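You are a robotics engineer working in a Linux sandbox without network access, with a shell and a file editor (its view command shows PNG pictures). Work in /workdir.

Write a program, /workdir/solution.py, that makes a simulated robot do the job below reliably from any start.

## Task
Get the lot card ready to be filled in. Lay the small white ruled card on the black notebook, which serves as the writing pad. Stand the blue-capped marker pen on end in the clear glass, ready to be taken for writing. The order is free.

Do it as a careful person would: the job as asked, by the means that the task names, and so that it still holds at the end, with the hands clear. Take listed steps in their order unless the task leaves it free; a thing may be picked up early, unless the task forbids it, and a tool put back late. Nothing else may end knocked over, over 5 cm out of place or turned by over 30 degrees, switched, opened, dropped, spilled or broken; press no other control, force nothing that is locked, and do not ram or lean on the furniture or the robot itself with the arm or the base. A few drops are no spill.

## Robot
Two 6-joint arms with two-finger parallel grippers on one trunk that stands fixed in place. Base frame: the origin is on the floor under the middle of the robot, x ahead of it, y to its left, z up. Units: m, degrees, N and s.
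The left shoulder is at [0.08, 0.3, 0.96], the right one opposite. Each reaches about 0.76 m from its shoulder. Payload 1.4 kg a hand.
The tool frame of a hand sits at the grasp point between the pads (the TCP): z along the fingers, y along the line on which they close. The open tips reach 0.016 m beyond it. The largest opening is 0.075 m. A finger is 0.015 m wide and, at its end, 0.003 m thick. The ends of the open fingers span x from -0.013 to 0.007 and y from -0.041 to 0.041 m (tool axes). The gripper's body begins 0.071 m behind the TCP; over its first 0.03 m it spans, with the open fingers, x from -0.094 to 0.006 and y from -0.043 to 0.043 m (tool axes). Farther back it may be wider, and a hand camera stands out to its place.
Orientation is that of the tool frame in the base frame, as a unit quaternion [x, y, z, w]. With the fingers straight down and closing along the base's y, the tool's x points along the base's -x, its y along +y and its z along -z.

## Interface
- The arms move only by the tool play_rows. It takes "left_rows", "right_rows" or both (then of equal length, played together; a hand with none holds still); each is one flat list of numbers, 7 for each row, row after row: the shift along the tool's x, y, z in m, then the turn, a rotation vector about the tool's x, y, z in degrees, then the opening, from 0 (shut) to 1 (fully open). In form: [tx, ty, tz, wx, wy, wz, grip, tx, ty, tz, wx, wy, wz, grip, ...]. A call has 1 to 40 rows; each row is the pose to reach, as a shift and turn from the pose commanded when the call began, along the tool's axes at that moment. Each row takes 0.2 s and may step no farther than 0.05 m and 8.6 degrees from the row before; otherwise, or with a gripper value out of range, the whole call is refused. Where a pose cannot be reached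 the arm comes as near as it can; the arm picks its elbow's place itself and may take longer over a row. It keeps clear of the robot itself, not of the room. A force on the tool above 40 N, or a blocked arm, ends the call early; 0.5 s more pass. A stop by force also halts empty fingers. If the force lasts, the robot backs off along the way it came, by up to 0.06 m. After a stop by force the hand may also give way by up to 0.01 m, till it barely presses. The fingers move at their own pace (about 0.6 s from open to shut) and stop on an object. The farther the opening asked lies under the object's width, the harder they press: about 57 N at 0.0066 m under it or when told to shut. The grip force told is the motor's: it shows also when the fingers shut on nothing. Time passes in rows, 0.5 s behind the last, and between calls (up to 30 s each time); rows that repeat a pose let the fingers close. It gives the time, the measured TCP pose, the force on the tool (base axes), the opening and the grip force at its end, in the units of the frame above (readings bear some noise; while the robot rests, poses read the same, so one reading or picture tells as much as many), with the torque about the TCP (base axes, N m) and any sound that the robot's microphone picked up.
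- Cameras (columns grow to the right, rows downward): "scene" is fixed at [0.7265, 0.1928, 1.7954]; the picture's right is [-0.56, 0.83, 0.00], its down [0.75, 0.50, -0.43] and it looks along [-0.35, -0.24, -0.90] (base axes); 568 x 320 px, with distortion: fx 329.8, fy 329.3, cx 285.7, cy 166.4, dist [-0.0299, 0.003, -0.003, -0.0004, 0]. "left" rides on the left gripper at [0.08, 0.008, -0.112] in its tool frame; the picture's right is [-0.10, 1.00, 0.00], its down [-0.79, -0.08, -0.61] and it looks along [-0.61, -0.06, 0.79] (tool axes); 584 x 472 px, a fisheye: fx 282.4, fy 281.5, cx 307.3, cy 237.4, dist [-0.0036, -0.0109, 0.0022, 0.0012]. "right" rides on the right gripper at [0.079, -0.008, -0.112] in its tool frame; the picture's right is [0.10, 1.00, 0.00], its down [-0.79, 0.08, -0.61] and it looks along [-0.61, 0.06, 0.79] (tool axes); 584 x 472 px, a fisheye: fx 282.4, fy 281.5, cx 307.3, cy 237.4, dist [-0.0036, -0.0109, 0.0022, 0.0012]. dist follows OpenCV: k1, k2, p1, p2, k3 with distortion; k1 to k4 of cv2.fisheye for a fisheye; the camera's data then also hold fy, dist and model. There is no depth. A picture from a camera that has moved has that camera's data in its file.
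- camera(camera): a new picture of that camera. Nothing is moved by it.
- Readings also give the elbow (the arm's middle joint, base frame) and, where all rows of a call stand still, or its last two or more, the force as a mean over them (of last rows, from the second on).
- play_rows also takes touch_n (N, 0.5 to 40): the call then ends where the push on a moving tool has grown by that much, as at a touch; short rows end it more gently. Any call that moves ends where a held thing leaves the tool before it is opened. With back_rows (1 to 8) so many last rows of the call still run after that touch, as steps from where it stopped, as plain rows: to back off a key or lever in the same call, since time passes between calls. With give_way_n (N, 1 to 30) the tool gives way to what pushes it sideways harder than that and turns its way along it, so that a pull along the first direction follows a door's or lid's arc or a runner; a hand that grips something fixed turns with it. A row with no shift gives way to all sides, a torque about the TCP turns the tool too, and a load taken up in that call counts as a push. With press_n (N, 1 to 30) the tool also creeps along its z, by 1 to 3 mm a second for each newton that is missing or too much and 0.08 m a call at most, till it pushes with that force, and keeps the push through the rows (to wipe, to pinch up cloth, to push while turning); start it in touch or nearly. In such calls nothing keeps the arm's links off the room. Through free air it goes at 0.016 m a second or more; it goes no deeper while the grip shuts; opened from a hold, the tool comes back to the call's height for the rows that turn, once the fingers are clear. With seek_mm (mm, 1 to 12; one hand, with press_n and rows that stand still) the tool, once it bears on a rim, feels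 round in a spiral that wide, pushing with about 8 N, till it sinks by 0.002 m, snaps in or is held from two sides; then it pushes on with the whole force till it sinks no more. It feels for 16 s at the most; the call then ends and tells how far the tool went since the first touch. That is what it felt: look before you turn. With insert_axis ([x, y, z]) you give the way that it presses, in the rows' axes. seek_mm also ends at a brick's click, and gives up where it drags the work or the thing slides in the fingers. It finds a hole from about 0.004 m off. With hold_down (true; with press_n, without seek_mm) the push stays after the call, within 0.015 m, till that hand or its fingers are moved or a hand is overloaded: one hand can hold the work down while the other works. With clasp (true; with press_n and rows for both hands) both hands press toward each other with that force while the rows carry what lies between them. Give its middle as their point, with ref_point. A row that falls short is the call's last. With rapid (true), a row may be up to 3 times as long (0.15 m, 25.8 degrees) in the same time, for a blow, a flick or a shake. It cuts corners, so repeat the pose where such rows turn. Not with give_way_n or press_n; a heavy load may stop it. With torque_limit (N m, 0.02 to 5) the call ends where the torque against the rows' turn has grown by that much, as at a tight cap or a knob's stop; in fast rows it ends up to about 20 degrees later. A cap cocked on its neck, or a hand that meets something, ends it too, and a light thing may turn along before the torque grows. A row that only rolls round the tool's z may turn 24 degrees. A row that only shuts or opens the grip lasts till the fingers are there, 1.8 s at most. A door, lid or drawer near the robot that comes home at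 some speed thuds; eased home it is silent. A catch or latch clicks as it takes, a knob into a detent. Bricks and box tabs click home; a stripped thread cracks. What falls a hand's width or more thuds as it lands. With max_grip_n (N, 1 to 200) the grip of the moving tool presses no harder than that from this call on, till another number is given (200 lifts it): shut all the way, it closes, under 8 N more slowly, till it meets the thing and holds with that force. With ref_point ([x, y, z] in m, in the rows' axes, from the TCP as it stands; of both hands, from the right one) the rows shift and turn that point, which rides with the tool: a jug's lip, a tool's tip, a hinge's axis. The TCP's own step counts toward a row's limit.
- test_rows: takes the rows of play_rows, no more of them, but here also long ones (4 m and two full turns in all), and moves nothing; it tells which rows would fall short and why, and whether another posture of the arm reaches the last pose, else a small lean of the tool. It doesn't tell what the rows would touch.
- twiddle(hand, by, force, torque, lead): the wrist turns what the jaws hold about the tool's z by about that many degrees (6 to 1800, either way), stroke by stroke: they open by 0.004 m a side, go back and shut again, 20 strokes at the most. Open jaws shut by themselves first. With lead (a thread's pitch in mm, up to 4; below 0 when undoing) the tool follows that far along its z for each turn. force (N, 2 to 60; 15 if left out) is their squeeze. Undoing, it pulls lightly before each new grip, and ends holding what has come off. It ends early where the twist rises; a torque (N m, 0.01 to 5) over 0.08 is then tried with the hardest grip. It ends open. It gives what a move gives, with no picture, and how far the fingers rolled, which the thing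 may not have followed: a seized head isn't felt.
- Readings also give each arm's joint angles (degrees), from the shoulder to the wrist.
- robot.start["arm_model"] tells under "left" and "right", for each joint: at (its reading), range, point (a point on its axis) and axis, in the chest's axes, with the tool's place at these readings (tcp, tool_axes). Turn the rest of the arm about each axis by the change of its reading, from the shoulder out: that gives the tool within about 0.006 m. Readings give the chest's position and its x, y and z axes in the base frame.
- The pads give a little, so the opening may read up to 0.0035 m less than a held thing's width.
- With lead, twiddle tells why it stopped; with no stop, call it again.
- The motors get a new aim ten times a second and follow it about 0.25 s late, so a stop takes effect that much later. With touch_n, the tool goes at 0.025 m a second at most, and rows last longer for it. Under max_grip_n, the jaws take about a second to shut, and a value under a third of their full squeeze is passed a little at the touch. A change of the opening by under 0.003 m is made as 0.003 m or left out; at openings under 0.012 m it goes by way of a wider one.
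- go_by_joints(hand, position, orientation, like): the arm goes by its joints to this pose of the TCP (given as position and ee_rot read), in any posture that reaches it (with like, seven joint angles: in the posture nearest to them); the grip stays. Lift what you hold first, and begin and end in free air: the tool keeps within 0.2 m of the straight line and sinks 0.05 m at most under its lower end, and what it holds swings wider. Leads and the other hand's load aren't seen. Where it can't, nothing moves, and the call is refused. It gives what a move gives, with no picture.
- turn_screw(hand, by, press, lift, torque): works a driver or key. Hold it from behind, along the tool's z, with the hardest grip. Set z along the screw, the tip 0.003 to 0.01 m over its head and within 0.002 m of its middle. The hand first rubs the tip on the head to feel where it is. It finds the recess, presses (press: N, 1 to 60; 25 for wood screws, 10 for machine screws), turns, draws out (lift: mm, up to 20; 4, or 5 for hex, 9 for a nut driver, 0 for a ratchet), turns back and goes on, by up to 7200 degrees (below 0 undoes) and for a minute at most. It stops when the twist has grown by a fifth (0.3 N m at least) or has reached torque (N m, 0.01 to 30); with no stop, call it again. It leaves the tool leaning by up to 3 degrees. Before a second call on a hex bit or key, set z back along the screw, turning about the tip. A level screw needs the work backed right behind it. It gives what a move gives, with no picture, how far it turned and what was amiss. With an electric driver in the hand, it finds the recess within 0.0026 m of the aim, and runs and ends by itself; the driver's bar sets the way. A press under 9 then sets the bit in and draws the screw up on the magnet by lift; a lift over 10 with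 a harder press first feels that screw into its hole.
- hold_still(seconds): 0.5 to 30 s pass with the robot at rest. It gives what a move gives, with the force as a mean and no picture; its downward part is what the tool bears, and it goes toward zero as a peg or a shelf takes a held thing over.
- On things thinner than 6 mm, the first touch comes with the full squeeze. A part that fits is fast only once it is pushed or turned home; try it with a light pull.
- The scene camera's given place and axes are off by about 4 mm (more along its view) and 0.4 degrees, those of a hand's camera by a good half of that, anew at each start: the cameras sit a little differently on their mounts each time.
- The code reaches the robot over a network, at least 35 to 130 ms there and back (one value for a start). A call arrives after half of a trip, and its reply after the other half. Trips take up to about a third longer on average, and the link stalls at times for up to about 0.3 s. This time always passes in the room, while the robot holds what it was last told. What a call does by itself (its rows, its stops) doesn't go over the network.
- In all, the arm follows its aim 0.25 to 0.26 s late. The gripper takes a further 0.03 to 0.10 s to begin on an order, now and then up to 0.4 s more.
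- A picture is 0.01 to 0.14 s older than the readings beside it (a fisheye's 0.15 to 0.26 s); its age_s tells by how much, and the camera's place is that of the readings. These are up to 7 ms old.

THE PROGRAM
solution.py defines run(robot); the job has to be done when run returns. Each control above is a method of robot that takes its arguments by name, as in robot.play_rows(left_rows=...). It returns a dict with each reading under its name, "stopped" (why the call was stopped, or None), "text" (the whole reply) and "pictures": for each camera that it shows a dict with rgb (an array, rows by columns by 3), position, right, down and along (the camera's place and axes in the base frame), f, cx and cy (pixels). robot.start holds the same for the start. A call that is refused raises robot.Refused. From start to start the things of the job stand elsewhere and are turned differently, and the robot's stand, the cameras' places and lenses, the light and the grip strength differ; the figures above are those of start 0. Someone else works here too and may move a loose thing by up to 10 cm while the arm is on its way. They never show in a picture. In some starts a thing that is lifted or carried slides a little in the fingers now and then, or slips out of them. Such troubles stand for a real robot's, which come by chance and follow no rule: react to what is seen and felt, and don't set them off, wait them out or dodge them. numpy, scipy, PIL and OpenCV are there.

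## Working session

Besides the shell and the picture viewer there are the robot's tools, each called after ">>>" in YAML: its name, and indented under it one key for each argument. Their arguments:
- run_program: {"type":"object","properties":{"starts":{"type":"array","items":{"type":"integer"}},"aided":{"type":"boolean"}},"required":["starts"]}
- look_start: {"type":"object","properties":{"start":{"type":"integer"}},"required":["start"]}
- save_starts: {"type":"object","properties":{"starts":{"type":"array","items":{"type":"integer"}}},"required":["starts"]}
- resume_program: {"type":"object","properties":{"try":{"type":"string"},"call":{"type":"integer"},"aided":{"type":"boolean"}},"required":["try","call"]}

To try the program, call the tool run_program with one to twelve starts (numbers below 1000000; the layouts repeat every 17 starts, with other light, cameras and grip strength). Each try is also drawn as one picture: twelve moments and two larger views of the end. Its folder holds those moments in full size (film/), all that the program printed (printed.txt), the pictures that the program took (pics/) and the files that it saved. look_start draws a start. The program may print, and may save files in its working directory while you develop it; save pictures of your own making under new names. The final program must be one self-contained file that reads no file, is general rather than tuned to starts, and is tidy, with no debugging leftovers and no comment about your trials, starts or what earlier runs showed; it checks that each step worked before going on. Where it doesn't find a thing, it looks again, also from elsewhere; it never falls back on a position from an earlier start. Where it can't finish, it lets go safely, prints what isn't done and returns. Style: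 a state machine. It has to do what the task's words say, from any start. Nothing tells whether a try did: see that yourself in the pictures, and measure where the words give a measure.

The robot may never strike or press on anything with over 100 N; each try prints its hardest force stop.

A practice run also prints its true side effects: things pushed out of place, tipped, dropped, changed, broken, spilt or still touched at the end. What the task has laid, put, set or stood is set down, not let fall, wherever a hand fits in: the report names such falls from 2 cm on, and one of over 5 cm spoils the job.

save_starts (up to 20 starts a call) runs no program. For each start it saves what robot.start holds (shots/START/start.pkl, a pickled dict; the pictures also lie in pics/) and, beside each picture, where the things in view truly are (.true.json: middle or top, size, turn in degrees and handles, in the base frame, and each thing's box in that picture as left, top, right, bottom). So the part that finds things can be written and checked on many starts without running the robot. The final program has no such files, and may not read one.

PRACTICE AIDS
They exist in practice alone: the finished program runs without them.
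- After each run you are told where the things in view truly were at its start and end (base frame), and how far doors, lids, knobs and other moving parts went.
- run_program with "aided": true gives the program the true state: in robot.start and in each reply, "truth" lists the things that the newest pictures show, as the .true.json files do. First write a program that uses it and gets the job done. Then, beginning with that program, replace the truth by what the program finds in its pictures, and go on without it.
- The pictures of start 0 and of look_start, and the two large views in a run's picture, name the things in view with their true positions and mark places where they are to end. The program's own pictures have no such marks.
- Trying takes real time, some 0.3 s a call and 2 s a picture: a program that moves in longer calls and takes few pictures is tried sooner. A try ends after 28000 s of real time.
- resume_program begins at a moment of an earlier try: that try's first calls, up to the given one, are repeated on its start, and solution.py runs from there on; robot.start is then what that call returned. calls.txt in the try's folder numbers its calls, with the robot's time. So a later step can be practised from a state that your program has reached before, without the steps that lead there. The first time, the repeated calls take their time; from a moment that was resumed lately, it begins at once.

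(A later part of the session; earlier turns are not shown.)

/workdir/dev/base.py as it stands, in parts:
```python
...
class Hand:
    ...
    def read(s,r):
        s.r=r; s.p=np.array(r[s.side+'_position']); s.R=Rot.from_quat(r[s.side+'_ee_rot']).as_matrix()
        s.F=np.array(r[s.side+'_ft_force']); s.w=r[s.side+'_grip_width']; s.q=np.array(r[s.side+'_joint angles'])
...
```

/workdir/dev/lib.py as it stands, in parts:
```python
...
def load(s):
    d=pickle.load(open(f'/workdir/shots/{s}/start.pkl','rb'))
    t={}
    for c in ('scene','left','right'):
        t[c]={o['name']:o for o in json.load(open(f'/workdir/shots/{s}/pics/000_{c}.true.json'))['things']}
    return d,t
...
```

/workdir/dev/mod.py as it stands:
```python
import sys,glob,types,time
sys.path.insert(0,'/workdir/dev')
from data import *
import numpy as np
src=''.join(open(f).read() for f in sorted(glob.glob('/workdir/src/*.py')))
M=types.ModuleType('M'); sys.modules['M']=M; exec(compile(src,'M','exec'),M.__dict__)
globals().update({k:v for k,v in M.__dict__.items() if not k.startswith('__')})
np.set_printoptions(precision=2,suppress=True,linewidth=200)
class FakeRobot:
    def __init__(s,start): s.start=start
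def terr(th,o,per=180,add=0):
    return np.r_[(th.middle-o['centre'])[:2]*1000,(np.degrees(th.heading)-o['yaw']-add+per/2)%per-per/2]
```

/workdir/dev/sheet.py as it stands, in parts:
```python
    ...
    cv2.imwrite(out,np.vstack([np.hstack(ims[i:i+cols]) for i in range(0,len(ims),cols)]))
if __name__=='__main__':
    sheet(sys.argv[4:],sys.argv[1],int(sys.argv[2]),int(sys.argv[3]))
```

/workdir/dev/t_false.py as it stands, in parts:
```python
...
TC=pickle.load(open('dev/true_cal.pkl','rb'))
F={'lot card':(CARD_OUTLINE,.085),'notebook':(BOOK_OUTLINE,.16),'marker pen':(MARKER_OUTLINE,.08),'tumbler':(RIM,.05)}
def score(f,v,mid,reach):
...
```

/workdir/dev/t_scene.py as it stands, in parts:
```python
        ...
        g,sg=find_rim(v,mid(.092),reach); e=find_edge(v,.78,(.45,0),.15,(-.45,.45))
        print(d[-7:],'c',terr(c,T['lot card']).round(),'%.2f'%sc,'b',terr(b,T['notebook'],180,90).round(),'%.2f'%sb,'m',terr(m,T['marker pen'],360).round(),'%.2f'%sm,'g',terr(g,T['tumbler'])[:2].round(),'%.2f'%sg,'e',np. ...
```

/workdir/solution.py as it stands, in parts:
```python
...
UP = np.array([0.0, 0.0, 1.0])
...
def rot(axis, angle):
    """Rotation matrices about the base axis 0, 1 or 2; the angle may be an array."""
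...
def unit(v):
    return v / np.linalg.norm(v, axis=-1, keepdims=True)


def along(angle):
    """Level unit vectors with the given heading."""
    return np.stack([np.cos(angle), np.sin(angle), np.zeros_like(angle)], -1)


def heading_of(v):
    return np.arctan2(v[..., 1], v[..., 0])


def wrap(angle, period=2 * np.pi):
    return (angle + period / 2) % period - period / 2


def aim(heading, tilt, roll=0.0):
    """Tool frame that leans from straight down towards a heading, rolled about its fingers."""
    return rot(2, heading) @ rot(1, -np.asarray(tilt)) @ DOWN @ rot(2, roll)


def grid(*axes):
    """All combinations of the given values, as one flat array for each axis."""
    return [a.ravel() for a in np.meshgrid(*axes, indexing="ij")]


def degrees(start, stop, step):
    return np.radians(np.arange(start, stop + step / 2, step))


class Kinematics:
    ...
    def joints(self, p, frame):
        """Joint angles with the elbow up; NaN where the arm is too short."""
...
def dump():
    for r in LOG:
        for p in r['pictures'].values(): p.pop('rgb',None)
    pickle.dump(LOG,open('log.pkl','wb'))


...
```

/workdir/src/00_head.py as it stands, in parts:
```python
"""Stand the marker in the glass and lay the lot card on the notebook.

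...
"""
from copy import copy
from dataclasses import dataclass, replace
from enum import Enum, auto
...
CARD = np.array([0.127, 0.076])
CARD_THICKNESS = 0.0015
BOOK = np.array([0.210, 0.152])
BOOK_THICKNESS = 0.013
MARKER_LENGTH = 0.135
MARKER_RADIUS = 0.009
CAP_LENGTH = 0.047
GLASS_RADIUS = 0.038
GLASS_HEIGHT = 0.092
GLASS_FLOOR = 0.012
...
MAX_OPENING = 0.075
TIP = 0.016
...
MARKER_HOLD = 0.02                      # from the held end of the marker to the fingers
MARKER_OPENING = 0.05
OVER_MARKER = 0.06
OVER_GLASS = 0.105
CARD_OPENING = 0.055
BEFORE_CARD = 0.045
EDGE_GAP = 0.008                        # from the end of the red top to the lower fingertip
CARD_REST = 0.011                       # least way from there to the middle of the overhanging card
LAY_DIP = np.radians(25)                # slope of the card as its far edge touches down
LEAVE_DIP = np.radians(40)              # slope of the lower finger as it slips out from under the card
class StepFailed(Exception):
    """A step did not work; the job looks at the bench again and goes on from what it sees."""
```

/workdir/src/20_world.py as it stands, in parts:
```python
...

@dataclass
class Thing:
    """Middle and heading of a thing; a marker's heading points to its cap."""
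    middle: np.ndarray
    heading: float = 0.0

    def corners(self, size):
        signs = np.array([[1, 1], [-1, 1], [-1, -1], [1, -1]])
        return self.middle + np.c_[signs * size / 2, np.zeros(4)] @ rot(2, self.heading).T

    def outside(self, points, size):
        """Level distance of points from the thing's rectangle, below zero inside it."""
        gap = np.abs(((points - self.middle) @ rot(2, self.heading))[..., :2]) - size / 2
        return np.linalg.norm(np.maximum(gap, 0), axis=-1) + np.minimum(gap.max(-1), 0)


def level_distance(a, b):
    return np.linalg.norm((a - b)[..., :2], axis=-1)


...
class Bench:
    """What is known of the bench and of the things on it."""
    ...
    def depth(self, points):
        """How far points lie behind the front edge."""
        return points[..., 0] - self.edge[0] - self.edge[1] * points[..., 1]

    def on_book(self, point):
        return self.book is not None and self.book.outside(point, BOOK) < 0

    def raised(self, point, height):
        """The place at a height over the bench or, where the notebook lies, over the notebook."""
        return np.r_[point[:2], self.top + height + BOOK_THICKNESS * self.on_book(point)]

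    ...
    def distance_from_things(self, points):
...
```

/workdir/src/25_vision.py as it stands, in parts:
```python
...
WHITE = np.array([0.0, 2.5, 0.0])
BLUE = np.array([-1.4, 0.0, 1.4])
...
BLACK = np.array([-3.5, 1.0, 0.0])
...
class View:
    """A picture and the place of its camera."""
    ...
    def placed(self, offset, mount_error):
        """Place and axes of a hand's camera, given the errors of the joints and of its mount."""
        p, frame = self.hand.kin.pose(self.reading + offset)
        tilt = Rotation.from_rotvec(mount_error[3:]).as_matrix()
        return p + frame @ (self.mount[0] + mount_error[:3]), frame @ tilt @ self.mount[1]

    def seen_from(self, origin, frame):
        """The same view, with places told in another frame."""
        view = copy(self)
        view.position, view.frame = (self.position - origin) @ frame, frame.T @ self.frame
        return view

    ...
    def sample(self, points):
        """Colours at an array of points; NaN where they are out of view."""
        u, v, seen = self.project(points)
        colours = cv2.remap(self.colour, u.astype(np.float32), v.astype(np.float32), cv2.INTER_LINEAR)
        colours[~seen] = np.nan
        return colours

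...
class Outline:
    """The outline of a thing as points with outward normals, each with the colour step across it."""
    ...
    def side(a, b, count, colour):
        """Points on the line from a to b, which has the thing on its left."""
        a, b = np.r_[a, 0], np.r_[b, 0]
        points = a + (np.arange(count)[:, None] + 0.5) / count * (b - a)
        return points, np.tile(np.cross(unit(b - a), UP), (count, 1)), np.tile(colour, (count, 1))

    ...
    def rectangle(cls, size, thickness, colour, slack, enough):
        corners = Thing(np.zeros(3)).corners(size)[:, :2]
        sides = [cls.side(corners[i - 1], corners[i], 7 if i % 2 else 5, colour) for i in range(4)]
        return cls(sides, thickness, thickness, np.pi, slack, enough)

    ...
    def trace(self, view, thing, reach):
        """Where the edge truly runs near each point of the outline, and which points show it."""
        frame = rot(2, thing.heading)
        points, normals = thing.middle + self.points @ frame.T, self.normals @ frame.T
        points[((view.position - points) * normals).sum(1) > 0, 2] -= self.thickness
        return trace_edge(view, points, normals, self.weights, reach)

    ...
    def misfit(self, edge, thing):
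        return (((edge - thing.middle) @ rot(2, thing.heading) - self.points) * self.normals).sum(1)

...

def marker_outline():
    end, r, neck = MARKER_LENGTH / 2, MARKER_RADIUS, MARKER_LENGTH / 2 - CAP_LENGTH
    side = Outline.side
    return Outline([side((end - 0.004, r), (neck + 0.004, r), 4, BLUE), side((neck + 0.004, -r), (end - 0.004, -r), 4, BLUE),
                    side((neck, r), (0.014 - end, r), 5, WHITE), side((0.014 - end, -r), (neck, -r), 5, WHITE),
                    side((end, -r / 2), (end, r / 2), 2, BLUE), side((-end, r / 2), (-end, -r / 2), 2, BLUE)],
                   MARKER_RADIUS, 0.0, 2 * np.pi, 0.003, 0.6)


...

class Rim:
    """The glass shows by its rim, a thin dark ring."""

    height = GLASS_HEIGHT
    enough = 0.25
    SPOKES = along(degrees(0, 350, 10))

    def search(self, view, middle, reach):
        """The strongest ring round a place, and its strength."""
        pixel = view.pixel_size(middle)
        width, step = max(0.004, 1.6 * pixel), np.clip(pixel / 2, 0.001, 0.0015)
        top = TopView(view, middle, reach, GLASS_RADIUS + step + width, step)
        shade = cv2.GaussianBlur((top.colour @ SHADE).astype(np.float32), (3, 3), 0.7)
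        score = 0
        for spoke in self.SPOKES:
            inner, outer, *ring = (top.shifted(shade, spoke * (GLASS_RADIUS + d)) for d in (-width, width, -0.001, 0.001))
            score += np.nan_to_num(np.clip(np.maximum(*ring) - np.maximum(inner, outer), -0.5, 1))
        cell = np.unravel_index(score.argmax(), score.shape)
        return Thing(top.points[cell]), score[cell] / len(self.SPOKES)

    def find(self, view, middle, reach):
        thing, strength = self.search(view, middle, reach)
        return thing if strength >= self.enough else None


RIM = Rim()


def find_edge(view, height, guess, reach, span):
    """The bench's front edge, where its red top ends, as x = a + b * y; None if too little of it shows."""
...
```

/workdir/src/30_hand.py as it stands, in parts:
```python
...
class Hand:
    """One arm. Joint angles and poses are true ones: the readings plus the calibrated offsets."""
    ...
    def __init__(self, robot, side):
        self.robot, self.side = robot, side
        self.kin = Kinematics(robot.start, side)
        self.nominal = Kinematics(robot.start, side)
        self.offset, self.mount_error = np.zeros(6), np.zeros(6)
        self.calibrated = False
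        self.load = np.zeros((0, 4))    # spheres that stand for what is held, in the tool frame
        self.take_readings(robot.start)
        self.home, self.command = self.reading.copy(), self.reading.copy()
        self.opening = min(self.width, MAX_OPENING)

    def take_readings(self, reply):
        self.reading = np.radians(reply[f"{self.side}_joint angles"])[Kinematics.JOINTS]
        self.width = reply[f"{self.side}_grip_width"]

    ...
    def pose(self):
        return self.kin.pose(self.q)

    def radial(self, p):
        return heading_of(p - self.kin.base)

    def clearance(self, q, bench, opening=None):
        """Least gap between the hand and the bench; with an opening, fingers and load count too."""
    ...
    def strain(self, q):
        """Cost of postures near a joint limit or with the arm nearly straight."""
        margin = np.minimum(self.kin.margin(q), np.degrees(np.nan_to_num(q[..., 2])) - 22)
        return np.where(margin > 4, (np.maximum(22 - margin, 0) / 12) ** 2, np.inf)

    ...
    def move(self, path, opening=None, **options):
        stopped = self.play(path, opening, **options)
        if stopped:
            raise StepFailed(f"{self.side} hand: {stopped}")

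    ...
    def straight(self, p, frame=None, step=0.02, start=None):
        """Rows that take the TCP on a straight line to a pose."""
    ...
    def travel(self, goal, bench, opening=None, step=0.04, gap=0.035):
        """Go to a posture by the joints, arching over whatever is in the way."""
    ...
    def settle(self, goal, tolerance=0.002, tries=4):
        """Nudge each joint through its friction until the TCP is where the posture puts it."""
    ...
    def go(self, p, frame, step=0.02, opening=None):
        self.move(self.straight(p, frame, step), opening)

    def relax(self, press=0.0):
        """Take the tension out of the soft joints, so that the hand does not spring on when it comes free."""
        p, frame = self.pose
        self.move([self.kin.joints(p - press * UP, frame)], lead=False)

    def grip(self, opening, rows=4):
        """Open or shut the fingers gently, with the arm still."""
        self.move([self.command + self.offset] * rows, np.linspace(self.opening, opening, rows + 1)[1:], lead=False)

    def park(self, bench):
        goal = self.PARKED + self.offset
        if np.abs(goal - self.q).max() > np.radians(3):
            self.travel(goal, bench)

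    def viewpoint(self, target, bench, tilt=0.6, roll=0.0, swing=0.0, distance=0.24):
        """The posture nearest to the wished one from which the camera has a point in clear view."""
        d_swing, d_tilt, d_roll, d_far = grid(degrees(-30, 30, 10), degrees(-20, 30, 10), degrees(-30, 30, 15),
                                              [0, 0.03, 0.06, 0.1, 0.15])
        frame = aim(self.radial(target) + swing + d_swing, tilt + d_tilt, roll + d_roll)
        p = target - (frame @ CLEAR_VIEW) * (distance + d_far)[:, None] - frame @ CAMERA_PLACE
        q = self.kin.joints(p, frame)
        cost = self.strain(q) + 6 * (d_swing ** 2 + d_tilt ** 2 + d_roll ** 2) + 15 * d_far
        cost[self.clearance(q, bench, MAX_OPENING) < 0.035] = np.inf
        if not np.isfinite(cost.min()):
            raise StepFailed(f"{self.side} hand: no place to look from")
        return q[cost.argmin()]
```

```bash
cd /workdir && python - <<'E'
s=open('/workdir/src/25_vision.py').read()
a=s.index("def marker_outline():"); b=s.index("class Rim:")
s=s[:a]+'''class MarkerOutline(Outline):
    """The lying marker: a blue cap, a white barrel and a blue butt."""

    def __init__(self):
        end, r, neck = MARKER_LENGTH / 2, MARKER_RADIUS, MARKER_LENGTH / 2 - CAP_LENGTH
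        sides = [((end - 0.004, r), (neck + 0.004, r), 4, BLUE), ((neck + 0.004, -r), (end - 0.004, -r), 4, BLUE),
                 ((neck, r), (0.014 - end, r), 5, WHITE), ((0.014 - end, -r), (neck, -r), 5, WHITE),
                 ((end, -r / 2), (end, r / 2), 2, BLUE), ((-end, r / 2), (-end, -r / 2), 2, BLUE)]
        super().__init__([self.side(*side) for side in sides], MARKER_RADIUS, 0.0, 2 * np.pi, 0.003, 0.5)

    def find(self, view, middle, reach):
        thing = super().find(view, middle, reach)
        if thing and marker_likeness(view, thing.middle[None], along(thing.heading)[None])[0] > 0.5:
            return thing
        return None


def blue_and_pale(colours):
    """How surely colours are the blue of the cap, and how surely they are without a hue."""
    red, green, blue = np.moveaxis(colours, -1, 0)
    is_blue = np.clip((blue - red - 0.3) / 0.2, 0, 1)
    return is_blue, (1 - is_blue) * np.clip((0.4 - red + green) / 0.15, 0, 1)


def marker_likeness(view, middles, axes):
    """For several guesses at the marker's middle and axis: how far its cap and barrel show there, from 0 to 1."""
    marks = MARKER_LENGTH * np.array([0.23, 0.32, 0.41, -0.36, -0.26, -0.16, -0.06, 0.04])
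    colours = view.sample(middles[:, None] + marks[:, None] * axes[:, None])
    is_blue, is_pale = blue_and_pale(colours)
    is_light = colours[:, 3:, 1] > colours[:, :3, 1].min(1, keepdims=True) + 0.3
    return np.minimum(np.nan_to_num(is_blue[:, :3]).mean(1), np.nan_to_num(is_pale[:, 3:] * is_light).mean(1))


def standing_likeness(views, glass):
    """How well one marker that stands in the glass, leaning or not, explains all these views."""
    x, y = grid(*[np.arange(-0.03, 0.031, 0.006)] * 2)
    spots = np.c_[x, y, 0 * x][np.hypot(x, y) < 0.034]
    foot, neck = (spots[k] for k in grid(*[np.arange(len(spots))] * 2))
    foot = foot - (GLASS_HEIGHT - GLASS_FLOOR) * UP
    axes = unit(neck - foot)
    middles = glass.middle + foot + axes * MARKER_LENGTH / 2
    return max(np.min([marker_likeness(view, middles, end * axes) for view in views], 0).max() for end in (1, -1))


CARD_OUTLINE = Outline.rectangle(CARD, CARD_THICKNESS, WHITE, 0.0015, 0.6)
BOOK_OUTLINE = Outline.rectangle(BOOK, BOOK_THICKNESS, BLACK, 0.003, 0.58)


'''+s[b:]
s=s.replace("    enough = 0.25\n","    enough = 0.38\n")
s=s.replace("RIM = Rim()\n",'''RIM = Rim()
FINDERS = {"book": BOOK_OUTLINE, "card": CARD_OUTLINE, "marker": MarkerOutline(), "glass": RIM}
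''')
s+='''

def see_marker_hold(view, hold):
    """How the marker now lies between the fingers: it may have slid along them or swung round."""
    slide, swing = grid(np.arange(-0.04, 0.041, 0.002), degrees(-40, 40, 2))
    ways = rot(1, swing) @ hold.way
    feet = hold.pivot + ways * (hold.length + slide)[:, None]
    marks = np.arange(-0.009, MARKER_LENGTH + 0.01, 0.003)
    from_cap = MARKER_LENGTH - marks if hold.by_cap else marks
    beyond = (marks < 0) | (marks > MARKER_LENGTH)
    barrel = (from_cap > CAP_LENGTH) & (from_cap < MARKER_LENGTH - BUTT_LENGTH)
    axis = feet[:, None] - marks[:, None] * ways[:, None]
    sight = view.position - axis
    lengthwise = (sight * ways[:, None]).sum(-1, keepdims=True)
    facing = unit(sight - lengthwise * ways[:, None])
    end_on = beyond[:, None] & (lengthwise * marks[:, None] < 0)
    is_blue, is_pale = blue_and_pale(view.sample(axis + MARKER_RADIUS * np.where(end_on, -facing, facing)))
    agreement = np.where(beyond, 1 - is_blue, np.where(barrel, is_pale, is_blue))
    score = np.nan_to_num(agreement, nan=0.85).sum(1) - 60 * np.abs(slide) - 4 * np.abs(swing)
    best = score.argmax()
    return replace(hold, way=ways[best], length=hold.length + slide[best])
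'''
open('/workdir/src/25_vision.py','w').write(s)

s=open('/workdir/src/00_head.py').read()
s=s.replace("CAP_LENGTH = 0.047\n","CAP_LENGTH = 0.047\nBUTT_LENGTH = 0.007\n")
s=s.replace("from copy import copy\n","from collections import Counter\nfrom copy import copy\n")
open('/workdir/src/00_head.py','w').write(s)

s=open('/workdir/src/20_world.py').read()
s=s.replace('''def level_distance(a, b):''','''@dataclass
class MarkerHold:
    """The held marker in the tool frame: from the pivot between the pads it runs one way to its foot."""
    pivot: np.ndarray
    way: np.ndarray
    length: float
    by_cap: bool

    @property
    def foot(self):
        return self.pivot + self.length * self.way

    def spheres(self):
        marks = np.linspace(0.006, MARKER_LENGTH - 0.006, 7)
        return np.c_[self.foot - np.outer(marks, self.way), np.full(7, MARKER_RADIUS)]


def level_distance(a, b):''')
open('/workdir/src/20_world.py','w').write(s)

s=open('/workdir/src/30_hand.py').read()
s=s.replace('''    def viewpoint(self, target, bench, tilt=0.6, roll=0.0, swing=0.0, distance=0.24):
        """The posture nearest to the wished one from which the camera has a point in clear view."""''','''    def viewpoint(self, target, bench, wish, distance):
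        """The posture nearest to a wished swing, tilt and roll from which the camera has a point in clear view."""
        swing, tilt, roll = np.radians(wish) * [self.outward, 1, self.outward]''')
s=s.replace('''        cost[self.clearance(q, bench, MAX_OPENING) < 0.035] = np.inf
''','''        cost[self.clearance(q, bench, MAX_OPENING) < 0.035] = np.inf
        cost[self.clearance(q, Bench(bench.top, bench.edge), MAX_OPENING) < GLASS_HEIGHT + 0.01] = np.inf
''')
s=s.replace('''        self.robot, self.side = robot, side
''','''        self.robot, self.side = robot, side
        self.outward = 1 if side == "left" else -1
''')
open('/workdir/src/30_hand.py','w').write(s)
E
cat > src/27_calib.py <<'E'


def fit_arm(hand, views, sightings, card, height_doubt):
    """Fit the errors of an arm's joint readings and camera mount to several views of the card.

    The readings err by degrees, the fingertips only by millimetres, and each view has some backlash
    of its own. Returns both kinds of error and where the arm finds the card; None if the views disagree."""
    doubt = np.r_[np.full(6, np.radians(3)), np.full(3, 0.002), np.full(3, np.radians(0.25)),
                  0.007, 0.007, height_doubt, np.radians(0.7), 0.0005, np.full(6 * len(views), np.radians(0.2))]

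    def unpack(scaled):
        x = scaled * doubt
        places = [view.placed(x[:6] + backlash, x[6:12]) for view, backlash in zip(views, x[17:].reshape(-1, 6))]
        return Thing(card.middle + x[12:15], card.heading + x[15]), places, x[16]

    def residuals(scaled, rays):
        guess, places, blur = unpack(scaled)
        tips = hand.kin.pose(hand.home + np.outer([0, 1], scaled[:6] * doubt[:6]))[0]
        parts = [scaled, (tips[1] - tips[0]) / [0.003, 0.004, 0.002]]
        for (position, frame), (ray, sink, found) in zip(places, rays):
            way = ray @ frame.T
            edge = position + way * (guess.middle[2] - sink - position[2]) / way[:, 2:]
            parts.append(np.arcsinh((CARD_OUTLINE.misfit(edge, guess)[found] - blur) / 0.0005))
        return np.concatenate(parts)

    scaled = np.zeros(len(doubt))
    for reach in (0.016, 0.008, 0.003):
        rays = []
        for view, seen in zip(views, sightings):
            edge, found = CARD_OUTLINE.trace(view, seen, reach)
            rays.append((unit((edge - view.position) @ view.frame), seen.middle[2] - edge[:, 2:], found))
        scaled = least_squares(residuals, scaled, max_nfev=20, args=(rays,)).x
        guess, places, _ = unpack(scaled)
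        sightings = [guess] * len(views)
        for view, place in zip(views, places):
            view.position, view.frame = place
    if min(found.mean() for _, _, found in rays) < 0.6 or np.abs(scaled[17:]).max() > 4:
        return None
    return scaled[:6] * doubt[:6], scaled[6:12] * doubt[6:12], guess
E
cat > src/35_plan.py <<'E'


# ---------------------------------------------------------------- planning

# The frame of a card that is held by its faces (ahead, left, face), in the tool frame.
PLATE = np.array([[0.0, 1.0, 0.0], [0.0, 0.0, 1.0], [1.0, 0.0, 0.0]])


@dataclass
class Plan:
    """A pose of the tool, what it costs, and how a thing taken there lies in the hand."""
    cost: float = np.inf
    p: np.ndarray = None
    frame: np.ndarray = None
    hold: object = None

    @property
    def possible(self):
        return np.isfinite(self.cost)


def pinch(heading, dip):
    """Tool frame with one finger over the other, pointing ahead and dipping below the level."""
    return rot(2, heading) @ rot(1, dip) @ PLATE.T


def tip_drop(frame, width):
    """How far the lowest point of the fingertips lies under the TCP, given the width over both tips."""
    slope = frame[..., 2, :]
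    return -TIP * slope[..., 2] + 0.004 * np.abs(slope[..., 0]) + width / 2 * np.abs(slope[..., 1])


def pose_cost(hand, bench, p, frame, gap, opening=None):
    """Strain of the arm at these poses; infinite out of reach or too near to something."""
    q = hand.kin.joints(p, frame)
    cost = hand.strain(q)
    fine = np.isfinite(cost)
    cost[fine] += np.where(hand.clearance(q[fine], bench, opening) > gap, 0, np.inf)
    return cost


def plan_standing(hand, bench, hold):
    """How to stand a held marker on the floor of the glass, as upright as the arm allows."""
    heading, side_lean, fore_lean = grid(degrees(-180, 175, 5), degrees(-6, 6, 6), np.radians([0, -5, 5, -10, 10, -16, 16]))
    frame = rot(2, heading) @ rot(0, side_lean) @ rot(1, fore_lean + np.pi - np.arctan2(hold.way[0], hold.way[2]))
    shaft = -frame @ hold.way
    floor = bench.glass.middle - (GLASS_HEIGHT - GLASS_FLOOR) * (UP + shaft * [0.5, 0.5, 0])
    p = floor - frame @ hold.foot
    q = hand.kin.joints(p, frame)
    cost = hand.strain(q) + 60 * (side_lean ** 2 + fore_lean ** 2)
    fine = np.isfinite(cost)
    p, frame, shaft, cost = p[fine], frame[fine], shaft[fine], cost[fine]
    if not fine.any():
        return Plan()
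    fingers = p[:, None] + hand.FINGER[:, :3] @ np.swapaxes(frame, 1, 2) - bench.glass.middle
    from_rim = np.hypot(np.hypot(fingers[..., 0], fingers[..., 1]) - GLASS_RADIUS, np.maximum(fingers[..., 2], 0))
    cost += 400 * np.maximum(0.01 - (from_rim - hand.FINGER[:, 3]).min(1), 0)
    cost += pose_cost(hand, bench, p, frame, 0.012) + pose_cost(hand, bench, p + OVER_GLASS * shaft, frame, 0.03)
    best = cost.argmin()
    return Plan(cost[best], p[best], frame[best], hold)


def plan_marker_grasp(hand, bench):
    """How to take the lying marker near one end, the cap if it may be, so that it can be stood in the glass."""
    marker, rest = bench.marker, replace(bench, marker=None)
    best = Plan()
    by_cap, bank = grid([True, False], degrees(-25, 25, 5))
    heading = marker.heading + np.pi * by_cap
    spot = marker.middle - along(heading) * (MARKER_LENGTH / 2 - MARKER_HOLD)
    for roll, slope in zip(*grid([0, np.pi], degrees(-20, 55, 5))):
        frame = rot(2, heading) @ rot(0, bank) @ aim(0, slope, roll)
        sink = (tip_drop(frame, 2 * MARKER_RADIUS + 0.006) - MARKER_RADIUS) / -frame[:, 2, 2]
        p = spot - sink[:, None] * frame[..., 2]
        cost = (pose_cost(hand, rest, p, frame, 0.008) + pose_cost(hand, rest, p + 0.025 * UP, frame, 0.008, MARKER_OPENING)
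                + pose_cost(hand, rest, p + OVER_MARKER * UP, frame, 0.015, MARKER_OPENING)
                + 30 * bank ** 2 + 2 * (slope - 0.45) ** 2 + 2 * ~by_cap)
        k = cost.argmin()
        if cost[k] < best.cost:
            hold = MarkerHold(sink[k] * UP, along(heading[k]) @ frame[k], MARKER_LENGTH - MARKER_HOLD, by_cap[k])
            plan = Plan(cost[k] + plan_standing(hand, rest, hold).cost, p[k], frame[k], hold)
            best = min(best, plan, key=lambda plan: plan.cost)
    return best


def plan_slide(hand, bench, point, shift):
    """How to press on a point with the shut fingers and draw it along. Flatter fingers would skid."""
    swing, tilt, roll = grid(degrees(-30, 30, 15), degrees(10, 38, 4), degrees(-20, 20, 20))
    frame = aim(hand.radial(point) + swing, tilt, roll)
    p = point - frame[..., 2] * TIP * [1, 1, 0] + tip_drop(frame, 0.0)[:, None] * UP
    cost = 2 * swing ** 2 + 3 * tilt ** 2 + 8 * roll ** 2
    for part in np.linspace(0, 1, 5):
        cost += pose_cost(hand, bench, p + part * shift, frame, 0.012) / 4
        cost += pose_cost(hand, bench, p + part * shift + OVER_CARD * UP, frame, 0.008, 0.0) / 4
    best = cost.argmin()
    return Plan(cost[best], p[best], frame[best])


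def card_reach(card, points, way):
    """How far the card goes on, in a level direction, from points on it."""
    local, heading = ((x @ rot(2, card.heading))[..., :2] for x in (points - card.middle, way))
    return np.min((CARD / 2 - local * np.sign(heading)) / np.maximum(np.abs(heading), 1e-6), -1)


def overhanging_place(bench, card, y):
    """Where the card's middle must lie to overhang the edge far enough, yet safely."""
    rest = np.clip(card_reach(card, card.middle, along(np.pi)) - 0.034, CARD_REST, 0.03)
    return np.array([bench.edge[0] + bench.edge[1] * y + rest, y, bench.top + CARD_THICKNESS])


def plan_card_grasp(hand, bench, card):
    """How to take the part of the card that overhangs the edge by its faces."""
    heading, dip, aside = grid(degrees(-20, 35, 5), degrees(4, 20, 4), np.arange(-0.02, 0.021, 0.01))
    way, across = along(heading), along(heading + np.pi / 2)
    line = card.middle + aside[:, None] * across
    near = np.min([card_reach(card, line + side * across, -way) for side in (-0.005, 0.005)], 0)
    free = (bench.depth(line) + EDGE_GAP + 0.007 * np.abs(way[:, 1])) / way[:, 0]
    bite = np.minimum(near - free, 0.024)
    back = near - bite + TIP
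    p = line - back[:, None] * way + ((back + card_reach(card, line, way)) * np.sin(dip))[:, None] * UP
    frame = pinch(heading, dip)
    cost = (pose_cost(hand, bench, p, frame, 0.01) + pose_cost(hand, bench, p - BEFORE_CARD * way, frame, 0.01)
            + 25 * dip ** 2 + 30 * np.abs(aside) + np.where(bite > 0.012, 150 * (0.024 - bite), np.inf))
    k = cost.argmin()
    return Plan(cost[k], p[k], frame[k], Thing(np.array([back[k], -aside[k], 0.0]), card.heading - heading[k]))


def plan_route(hand, bench):
    """The next stop of the card on a free way to a place where the hand can take it, and whether it is the last."""
    card = bench.card
    outline = np.vstack([CARD_OUTLINE.points @ rot(2, card.heading).T, card.corners(CARD) - card.middle])
    needed = min(0.015, bench.distance_from_things(card.middle + outline).min() - 0.001)
    best = np.inf, None, False
    for y in np.arange(-0.2, 0.4, 0.02):
        goal = overhanging_place(bench, card, y)
        grasp = plan_card_grasp(hand, bench, Thing(goal, card.heading))
        for via in (goal, np.r_[max(card.middle[0], goal[0] + 0.03), goal[1:]], np.r_[goal[0] + 0.03, card.middle[1:]]):
            way = np.vstack([np.linspace(card.middle, via, 12)[1:], np.linspace(via, goal, 12)])
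            squeeze = max(needed - bench.distance_from_things(way[:, None] + outline).min(), 0)
            cost = (grasp.cost + 8 * (level_distance(card.middle, via) + level_distance(via, goal))
                    + 2 * (via is not goal) + 600 * squeeze)
            if cost < best[0] and (via is goal or level_distance(card.middle, via) > 0.015):
                best = cost, via, via is goal
    if best[1] is None:
        raise StepFailed("there is no place at the edge where the card can be taken")
    return best[1:]


def laying_path(hold, middle, heading):
    """Poses and openings that lay a held card with its middle on a point.

    The far edge touches down first; then the opening jaws lower the near edge on the lower finger."""
    way = along(heading)
    far = hold.corners(CARD)[:, 0].max()
    near = hold.middle[0] - card_reach(hold, hold.middle * [1, 0, 0], along(np.pi))
    heel = middle + rot(2, heading) @ [far - hold.middle[0], -hold.middle[1], 0]
    part = np.linspace(0, 1, 9)
    dip, opening = LAY_DIP + (LEAVE_DIP - LAY_DIP) * part, 0.03 * part
    last_slope = np.arcsin(np.clip(((TIP - near) * np.sin(LEAVE_DIP) + 0.002) / (far - near), 0, np.sin(LAY_DIP)))
    edge = heel - (far - near) * (rot(2, heading) @ rot(1, LAY_DIP + (last_slope - LAY_DIP) * part))[..., 0]
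    frame = pinch(heading, dip)
    p = edge - frame[..., 2] * near + frame[..., 1] * opening[:, None] / 2
    out = p[-1] - np.outer(np.linspace(0, 1, 6)[1:], way * (TIP - near + 0.012))
    return np.vstack([p, out]), np.vstack([frame, [frame[-1]] * 5]), np.r_[opening, [opening[-1]] * 5]


def plan_laying(hand, bench, hold, place):
    """The laying path that suits the arm and squares the card best with the place, or None."""
    best, chosen = np.inf, None
    for heading in degrees(-30, 60, 5):
        p, frame, opening = laying_path(hold, place.middle, heading)
        cost = (pose_cost(hand, bench, p, frame, 0.003).mean() + 0.5 * (heading - 0.2) ** 2
                + np.sin(heading + hold.heading - place.heading) ** 2)
        if cost < best:
            best, chosen = cost, (p, frame, opening)
    return chosen
E
sed -i 's/^BEFORE_CARD = 0.045/OVER_CARD = 0.03\nCARD_PRESS = 0.007                      # how far under the card the soft arm is aimed while it slides it\nBEFORE_CARD = 0.045/' src/00_head.py
cat > src/40_job.py <<'E'


# ---------------------------------------------------------------- the job

class State(Enum):
    SURVEY = auto()
    SEARCH = auto()
    CALIBRATE = auto()
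    INSPECT_GLASS = auto()
    TAKE_MARKER = auto()
    STAND_MARKER = auto()
    SLIDE_CARD = auto()
    TAKE_CARD = auto()
    LAY_CARD = auto()
    CENTRE_CARD = auto()
    RECOVER = auto()
    FINISH = auto()


class Job:
    """Each state is the method of the same name and returns the next state."""

    VISITS = {State.SEARCH: 5, State.CALIBRATE: 6, State.INSPECT_GLASS: 12, State.TAKE_MARKER: 12,
              State.SLIDE_CARD: 16, State.TAKE_CARD: 20, State.CENTRE_CARD: 3, State.RECOVER: 40}
    CALIBRATION_VIEWS = [(25, 45, -70), (-20, 15, -30), (0, 40, 60), (0, 30, 0)]    # swing, tilt, roll in degrees
    CLOSE_VIEWS = [(0, 20, 0), (25, 30, -40), (-25, 30, 40)]

    def __init__(self, robot):
        self.robot = robot
        self.left, self.right = Hand(robot, "left"), Hand(robot, "right")
        self.hand = self.right          # the one at work; the other is parked
        self.bench = Bench()
        self.visits = Counter()
        self.missing = []               # things that the last look at the bench did not show
        self.grasp = None               # how and where the held thing was taken
        self.way_out = None             # shift that frees the hand from where it works
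        self.marker_done = self.marker_just_seen = self.card_done = False

    def run(self):
        state = State.SURVEY
        while state is not State.FINISH:
            if not self.may(state):
                state = State.FINISH if state is State.RECOVER else State.SURVEY
                continue
            self.visits[state] += 1
            try:
                state = getattr(self, state.name.lower())()
            except (StepFailed, self.robot.Refused) as trouble:
                print(f"{state.name}: {trouble}")
                state = State.RECOVER
        if not self.marker_done:
            print("Not done: the marker does not stand in the glass.")
        if not self.card_done:
            print("Not done: the card does not lie on the notebook.")

    def may(self, *states):
        return all(self.visits[state] < self.VISITS.get(state, np.inf) for state in states)

    # ---- looking

    def use(self, hand):
        """Park the other hand, or with None both."""
        for other in (self.hand, self.left, self.right):
            if other is not hand:
                other.park(self.bench)
        self.hand = hand or self.hand
        return hand

    def picture(self, hand=None):
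        camera = hand.side if hand else "scene"
        return View(self.robot.camera(camera=camera)["pictures"][camera], hand)

    def look(self, target, wish, distance=0.24):
        self.hand.travel(self.hand.viewpoint(target, self.bench, wish, distance), self.bench)
        return self.picture(self.hand)

    def find(self, name, view, near, reach):
        """A thing in a view, on the bench or, for the card and the marker, on the notebook; or None."""
        finder = FINDERS[name]
        thing = finder.find(view, np.r_[near[:2], self.bench.top + finder.height], reach)
        if name in ("card", "marker"):
            spot = thing.middle if thing else near
            if self.bench.on_book(spot):
                return finder.find(view, self.bench.raised(spot, finder.height), 0.03) or thing
        return thing

    def locate(self, name):
        """Look at a thing closely, from elsewhere if need be. Returns the view that shows it."""
        guess = getattr(self.bench, name).middle
        for wish in self.CLOSE_VIEWS:
            view = self.look(guess, wish)
            thing = self.find(name, view, guess, 0.13)
            if thing:
                setattr(self.bench, name, thing)
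                return view
        setattr(self.bench, name, None)
        raise StepFailed(f"the {name} is not where it was seen")

    def see_edge(self, view):
        y = self.bench.card.middle[1]
        edge = find_edge(view, self.bench.top, self.bench.edge, 0.015, (y - 0.17, y + 0.17))
        if edge and abs(edge[1] - self.bench.edge[1]) < 0.05:
            self.bench.edge = edge

    def survey(self):
        """Take stock with the scene camera and choose what to do next."""
        bench = self.bench
        self.use(None)
        view = self.picture()
        bench.edge = find_edge(view, bench.top, (0.45, 0.0), 0.17, (-0.45, 0.45)) or bench.edge
        middle = np.array([(bench.edge[0] or 0.45) + 0.15, 0.0, 0.0])
        for name in FINDERS:
            thing = self.find(name, view, middle, (0.2, 0.6))
            if thing or name in ("card", "marker"):
                setattr(bench, name, thing)
        if self.marker_done:
            bench.marker = None
            self.marker_done = self.marker_just_seen or standing_likeness([view], bench.glass) > 0.5
        self.marker_just_seen = False
        self.missing = [name for name in FINDERS if getattr(bench, name) is None
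                        and not (name == "marker" and bench.marker_stands)]
        return State.SEARCH if self.missing and self.may(State.SEARCH) else self.next_task()

    def search(self):
        """Look over the bench with the hand cameras, from high up, for what the scene camera missed."""
        bench = self.bench
        high = Bench(bench.top + 0.06, bench.edge)
        for hand, y in sorted([(self.right, -0.3), (self.right, -0.08), (self.left, 0.15), (self.left, 0.38)],
                              key=lambda stop: (stop[1] > 0) == ("glass" in self.missing or "marker" in self.missing)):
            target = np.array([(bench.edge[0] or 0.45) + 0.14, y, bench.top])
            self.use(hand).travel(hand.viewpoint(target, high, (0, 20, 0), 0.33), high, gap=0.09)
            view = self.picture(hand)
            for name in list(self.missing):
                thing = self.find(name, view, target, (0.2, 0.22))
                if thing:
                    setattr(bench, name, thing)
                    self.missing.remove(name)
            if not self.missing:
                break
        return self.next_task()

    def next_task(self):
        bench = self.bench
        card_on_book = bool(bench.card) and bench.on_book(bench.card.middle)
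        self.card_done = card_on_book and bench.book.outside(bench.card.corners(CARD), BOOK).max() < 0.002
        if bench.card and not (self.left.calibrated and self.right.calibrated) and self.may(State.CALIBRATE):
            return State.CALIBRATE
        if not self.marker_done and bench.glass and self.may(State.INSPECT_GLASS, State.TAKE_MARKER):
            if bench.marker or bench.marker_stands or self.visits[State.INSPECT_GLASS] == 0:
                return State.INSPECT_GLASS
        if card_on_book:
            return State.CENTRE_CARD if not self.card_done and self.may(State.CENTRE_CARD) else self.wind_up()
        if bench.card and bench.book and self.may(State.SLIDE_CARD, State.TAKE_CARD):
            return State.TAKE_CARD if plan_card_grasp(self.left, bench, bench.card).possible else State.SLIDE_CARD
        return self.wind_up()

    def wind_up(self):
        self.use(None)
        return State.FINISH

    def calibrate(self):
        """Learn one arm's errors from the card, and line the arm up with the scene camera."""
        bench = self.bench
        first = not (self.left.calibrated or self.right.calibrated)
        hand = self.use(self.right if self.left.calibrated else self.left)
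        views, sightings = [], []
        for wish in self.CALIBRATION_VIEWS:
            view = self.look(bench.card.middle, wish)
            seen, share = CARD_OUTLINE.fit(view, CARD_OUTLINE.search(view, bench.card.middle, 0.06))
            skew = wrap(seen.heading - bench.card.heading, np.pi)
            if share > 0.25 and abs(skew) < 0.3:
                views.append(view)
                sightings.append(Thing(seen.middle, bench.card.heading + skew))
        self.use(None)
        again = self.find("card", self.picture(), bench.card.middle, 0.13)
        if again and level_distance(again.middle, bench.card.middle) > 0.004:
            raise StepFailed("the card was moved while the hand looked at it")
        fit = fit_arm(hand, views, sightings, bench.card, 0.01 if first else 0.003) if len(views) >= 3 else None
        if fit is None:
            raise StepFailed("the views of the card do not agree")
        hand.offset, hand.mount_error, card = fit
        if first:
            bench.top += card.middle[2] - bench.card.middle[2]
            bench.card.middle[2] = card.middle[2]
        hand.kin.base = hand.kin.base + bench.card.middle - card.middle
        hand.calibrated = True
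        return State.SURVEY

    # ---- the marker

    def inspect_glass(self):
        """Find the glass closely, and see from two sides whether the marker stands in it."""
        bench = self.bench
        self.use(self.right)
        views = [self.locate("glass")]
        if bench.marker_stands or standing_likeness(views, bench.glass) > 0.6:
            bench.marker_stands = True
            views.append(self.look(bench.glass.middle, (30, 45, -30)))
            bench.marker_stands = standing_likeness(views, bench.glass) > 0.6
        self.marker_done = self.marker_just_seen = bench.marker_stands
        return State.TAKE_MARKER if bench.marker and not self.marker_done else State.SURVEY

    def take_marker(self):
        bench = self.bench
        hand = self.use(min((self.right, self.left), key=lambda hand: plan_marker_grasp(hand, bench).cost - (hand is self.right)))
        self.locate("marker")
        plan = plan_marker_grasp(hand, bench)
        if not plan.possible:
            raise StepFailed("the marker cannot be taken as it lies")
        over = hand.kin.joints(plan.p + OVER_MARKER * UP, plan.frame)
        hand.travel(over, bench, MARKER_OPENING)
        hand.settle(over)
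        seen = self.find("marker", self.picture(hand), bench.marker.middle, 0.13)
        if seen is None:
            raise StepFailed("the marker is not under the hand")
        shift, twist = seen.middle - bench.marker.middle, wrap(seen.heading - bench.marker.heading)
        bench.marker = seen
        if np.linalg.norm(shift) > 0.012 or abs(twist) > 0.15:
            return State.TAKE_MARKER
        plan.p = plan.p + shift
        self.way_out = OVER_MARKER * UP
        hand.go(plan.p - 0.002 * UP, plan.frame, 0.015)
        if hand.pose[0][2] > plan.p[2] + 0.011:
            raise StepFailed("a finger came down on something")
        hand.grip(0.0)
        if not self.holds_marker():
            raise StepFailed("the fingers missed the marker")
        self.grasp, bench.marker = plan, None
        hand.go(plan.p + OVER_MARKER * UP, plan.frame)
        self.way_out = None
        self.see_marker(self.picture(hand))
        return State.STAND_MARKER

    def holds_marker(self):
        return self.hand.opening == 0 and abs(self.hand.width - 2 * MARKER_RADIUS) < 0.006

    def see_marker(self, view):
        """Check the held marker. Returns how far its foot has moved in the hand."""
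        if not self.holds_marker():
            raise StepFailed("the marker has slipped out of the fingers")
        before = self.grasp.hold
        self.grasp.hold = see_marker_hold(view.seen_from(*self.hand.pose), before)
        self.hand.load = self.grasp.hold.spheres()
        return np.linalg.norm(self.grasp.hold.foot - before.foot)

    def glass_stays(self, views):
        """True if the views show the glass in its place, False if elsewhere, None if they do not show it."""
        glass = self.bench.glass
        rings = [RIM.search(view, glass.middle, 0.13) for view in views]
        ring, strength = max(rings, key=lambda found: found[1])
        here = max(RIM.search(view, glass.middle, 0.009)[1] for view in views)
        if strength > max(0.22, 1.3 * here) and level_distance(ring.middle, glass.middle) > 0.012:
            self.bench.glass = ring
            return False
        return True if here > 0.18 else None

    def stand_marker(self):
        bench, hand = self.bench, self.hand
        looked_again = False
        for _ in range(6):
            plan = plan_standing(hand, bench, self.grasp.hold)
            if not plan.possible:
                raise StepFailed("the glass is out of reach with this hold")
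            shaft = -plan.frame @ plan.hold.way
            over = hand.kin.joints(plan.p + OVER_GLASS * shaft, plan.frame)
            hand.travel(over, bench, gap=0.02)
            hand.settle(over, 0.003)
            view = self.picture(hand)
            slid = self.see_marker(view)
            stays = self.glass_stays([view, self.picture()])
            if stays is False or (stays is None and not looked_again):
                self.locate("glass")
                looked_again = True
            elif slid < 0.008 and self.lower_marker(plan, shaft):
                break
        else:
            raise StepFailed("the marker could not be brought into the glass")
        hand.relax(0.001)
        hand.grip(0.04, 6)
        self.grasp, hand.load, bench.marker_stands = None, hand.load[:0], True
        hand.go(hand.pose[0] + 0.07 * shaft, plan.frame)
        self.way_out = None
        return State.INSPECT_GLASS

    def lower_marker(self, plan, shaft):
        """Lower the marker till its foot bears on the floor of the glass; else take it out again."""
        hand = self.hand
        self.way_out = OVER_GLASS * shaft
        for height in (GLASS_HEIGHT - GLASS_FLOOR - 0.015, 0.02, 0.002, -0.004, -0.01, -0.016):
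            hand.go(plan.p + height * shaft, plan.frame, 0.015)
            reached = (hand.pose[0] - plan.p) @ shaft
            if reached > height + max(0.004, 0.12 * height):
                break
        view = self.picture(hand)
        self.see_marker(view)
        if reached < 0.028 and self.glass_stays([view, self.picture()]) is not False:
            return True
        hand.go(plan.p + OVER_GLASS * shaft, plan.frame)
        self.way_out = None
        self.locate("glass")
        return False

    # ---- the card

    def slide_card(self):
        """Draw the card towards the edge, till it overhangs."""
        stop, last = plan_route(self.left, self.bench)
        self.draw(lambda card: overhanging_place(self.bench, card, stop[1]) if last else stop)
        return State.TAKE_CARD if plan_card_grasp(self.left, self.bench, self.bench.card).possible else State.SLIDE_CARD

    def centre_card(self):
        self.draw(lambda card: self.bench.book.middle)
        return State.SURVEY

    def draw(self, goal_of):
        """Press a fingertip on the card and slide it to a goal, or as far as the first press allows."""
        bench, card = self.bench, self.bench.card
        shift = (goal_of(card) - card.middle) * [1, 1, 0]
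        options = [(hand, card.middle + 0.006 * along(0.0), shift, hand is self.right) for hand in (self.left, self.right)]
        for hand in (self.left, self.right):
            inward = along(hand.radial(card.middle) + np.pi)
            point = card.middle + inward * (card_reach(card, card.middle, inward) - 0.015)
            if bench.depth(point) > 0.1:
                options.append((hand, point, 0.05 * unit(shift + 0.1 * inward), 4))
        plans = [plan_slide(hand, bench, point, move) for hand, point, move, _ in options]
        k = np.argmin([plan.cost + option[3] for plan, option in zip(plans, options)])
        plan, (hand, point, move, _) = plans[k], options[k]
        if not plan.possible:
            raise StepFailed("the card is out of reach")
        if move is not shift:
            goal_of = lambda _: card.middle + move
        self.use(hand).travel(hand.kin.joints(plan.p + OVER_CARD * UP, plan.frame), bench, 0.0)
        self.way_out = OVER_CARD * UP
        target = plan.p - CARD_PRESS * UP
        hand.go(target, plan.frame, 0.012)
        for _ in range(8):
            rest = (goal_of(self.see_pressed_card()) - bench.card.middle) * [1, 1, 0]
            length = np.linalg.norm(rest)
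            if abs(rest[0]) < 0.003 and length < (0.012 if move is shift else 0.03):
                break
            rest *= 1 - 0.012 / length if length > 0.04 else 1
            hand.move(hand.straight(target + rest, plan.frame, 0.012, (target, plan.frame)))
            target = target + rest
        hand.relax(CARD_PRESS / 2)
        hand.go(hand.pose[0] + OVER_CARD * UP, hand.pose[1], 0.015)
        self.way_out = None

    def see_pressed_card(self):
        """Find the card and the edge from the pressing hand, and check that the fingertip is on the card."""
        bench = self.bench
        p, frame = self.hand.pose
        tip = p + frame[:, 2] * TIP
        view = self.picture(self.hand)
        card = self.find("card", view, tip, 0.07)
        if card is None or card.outside(tip, CARD) > -0.005:
            raise StepFailed("the fingertip is not on the card")
        bench.card = card
        self.see_edge(view)
        if bench.depth(tip) < 0.0:
            raise StepFailed("the fingertip has reached the edge")
        return card

    def take_card(self):
        bench, hand = self.bench, self.use(self.left)
        self.see_edge(self.locate("card"))
        plan = plan_card_grasp(hand, bench, bench.card)
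        if not plan.possible:
            return State.SLIDE_CARD
        way = unit(plan.frame[:, 2] * [1, 1, 0])
        before = hand.kin.joints(plan.p - BEFORE_CARD * way, plan.frame)
        hand.travel(before, bench, CARD_OPENING)
        hand.settle(before)
        self.way_out = -BEFORE_CARD * way
        hand.go(plan.p, plan.frame, 0.012)
        hand.settle(hand.kin.joints(plan.p, plan.frame))
        if np.linalg.norm(hand.pose[0] - plan.p) > 0.007:
            raise StepFailed("the fingers did not get round the card")
        hand.grip(0.0, 8)
        self.grasp, self.way_out = plan, 0.04 * UP
        hand.go(plan.p + 0.05 * (UP + way), pinch(heading_of(way), 0.3), 0.012)
        self.way_out = None
        self.see_held_card(self.picture())
        return State.LAY_CARD

    def see_held_card(self, view):
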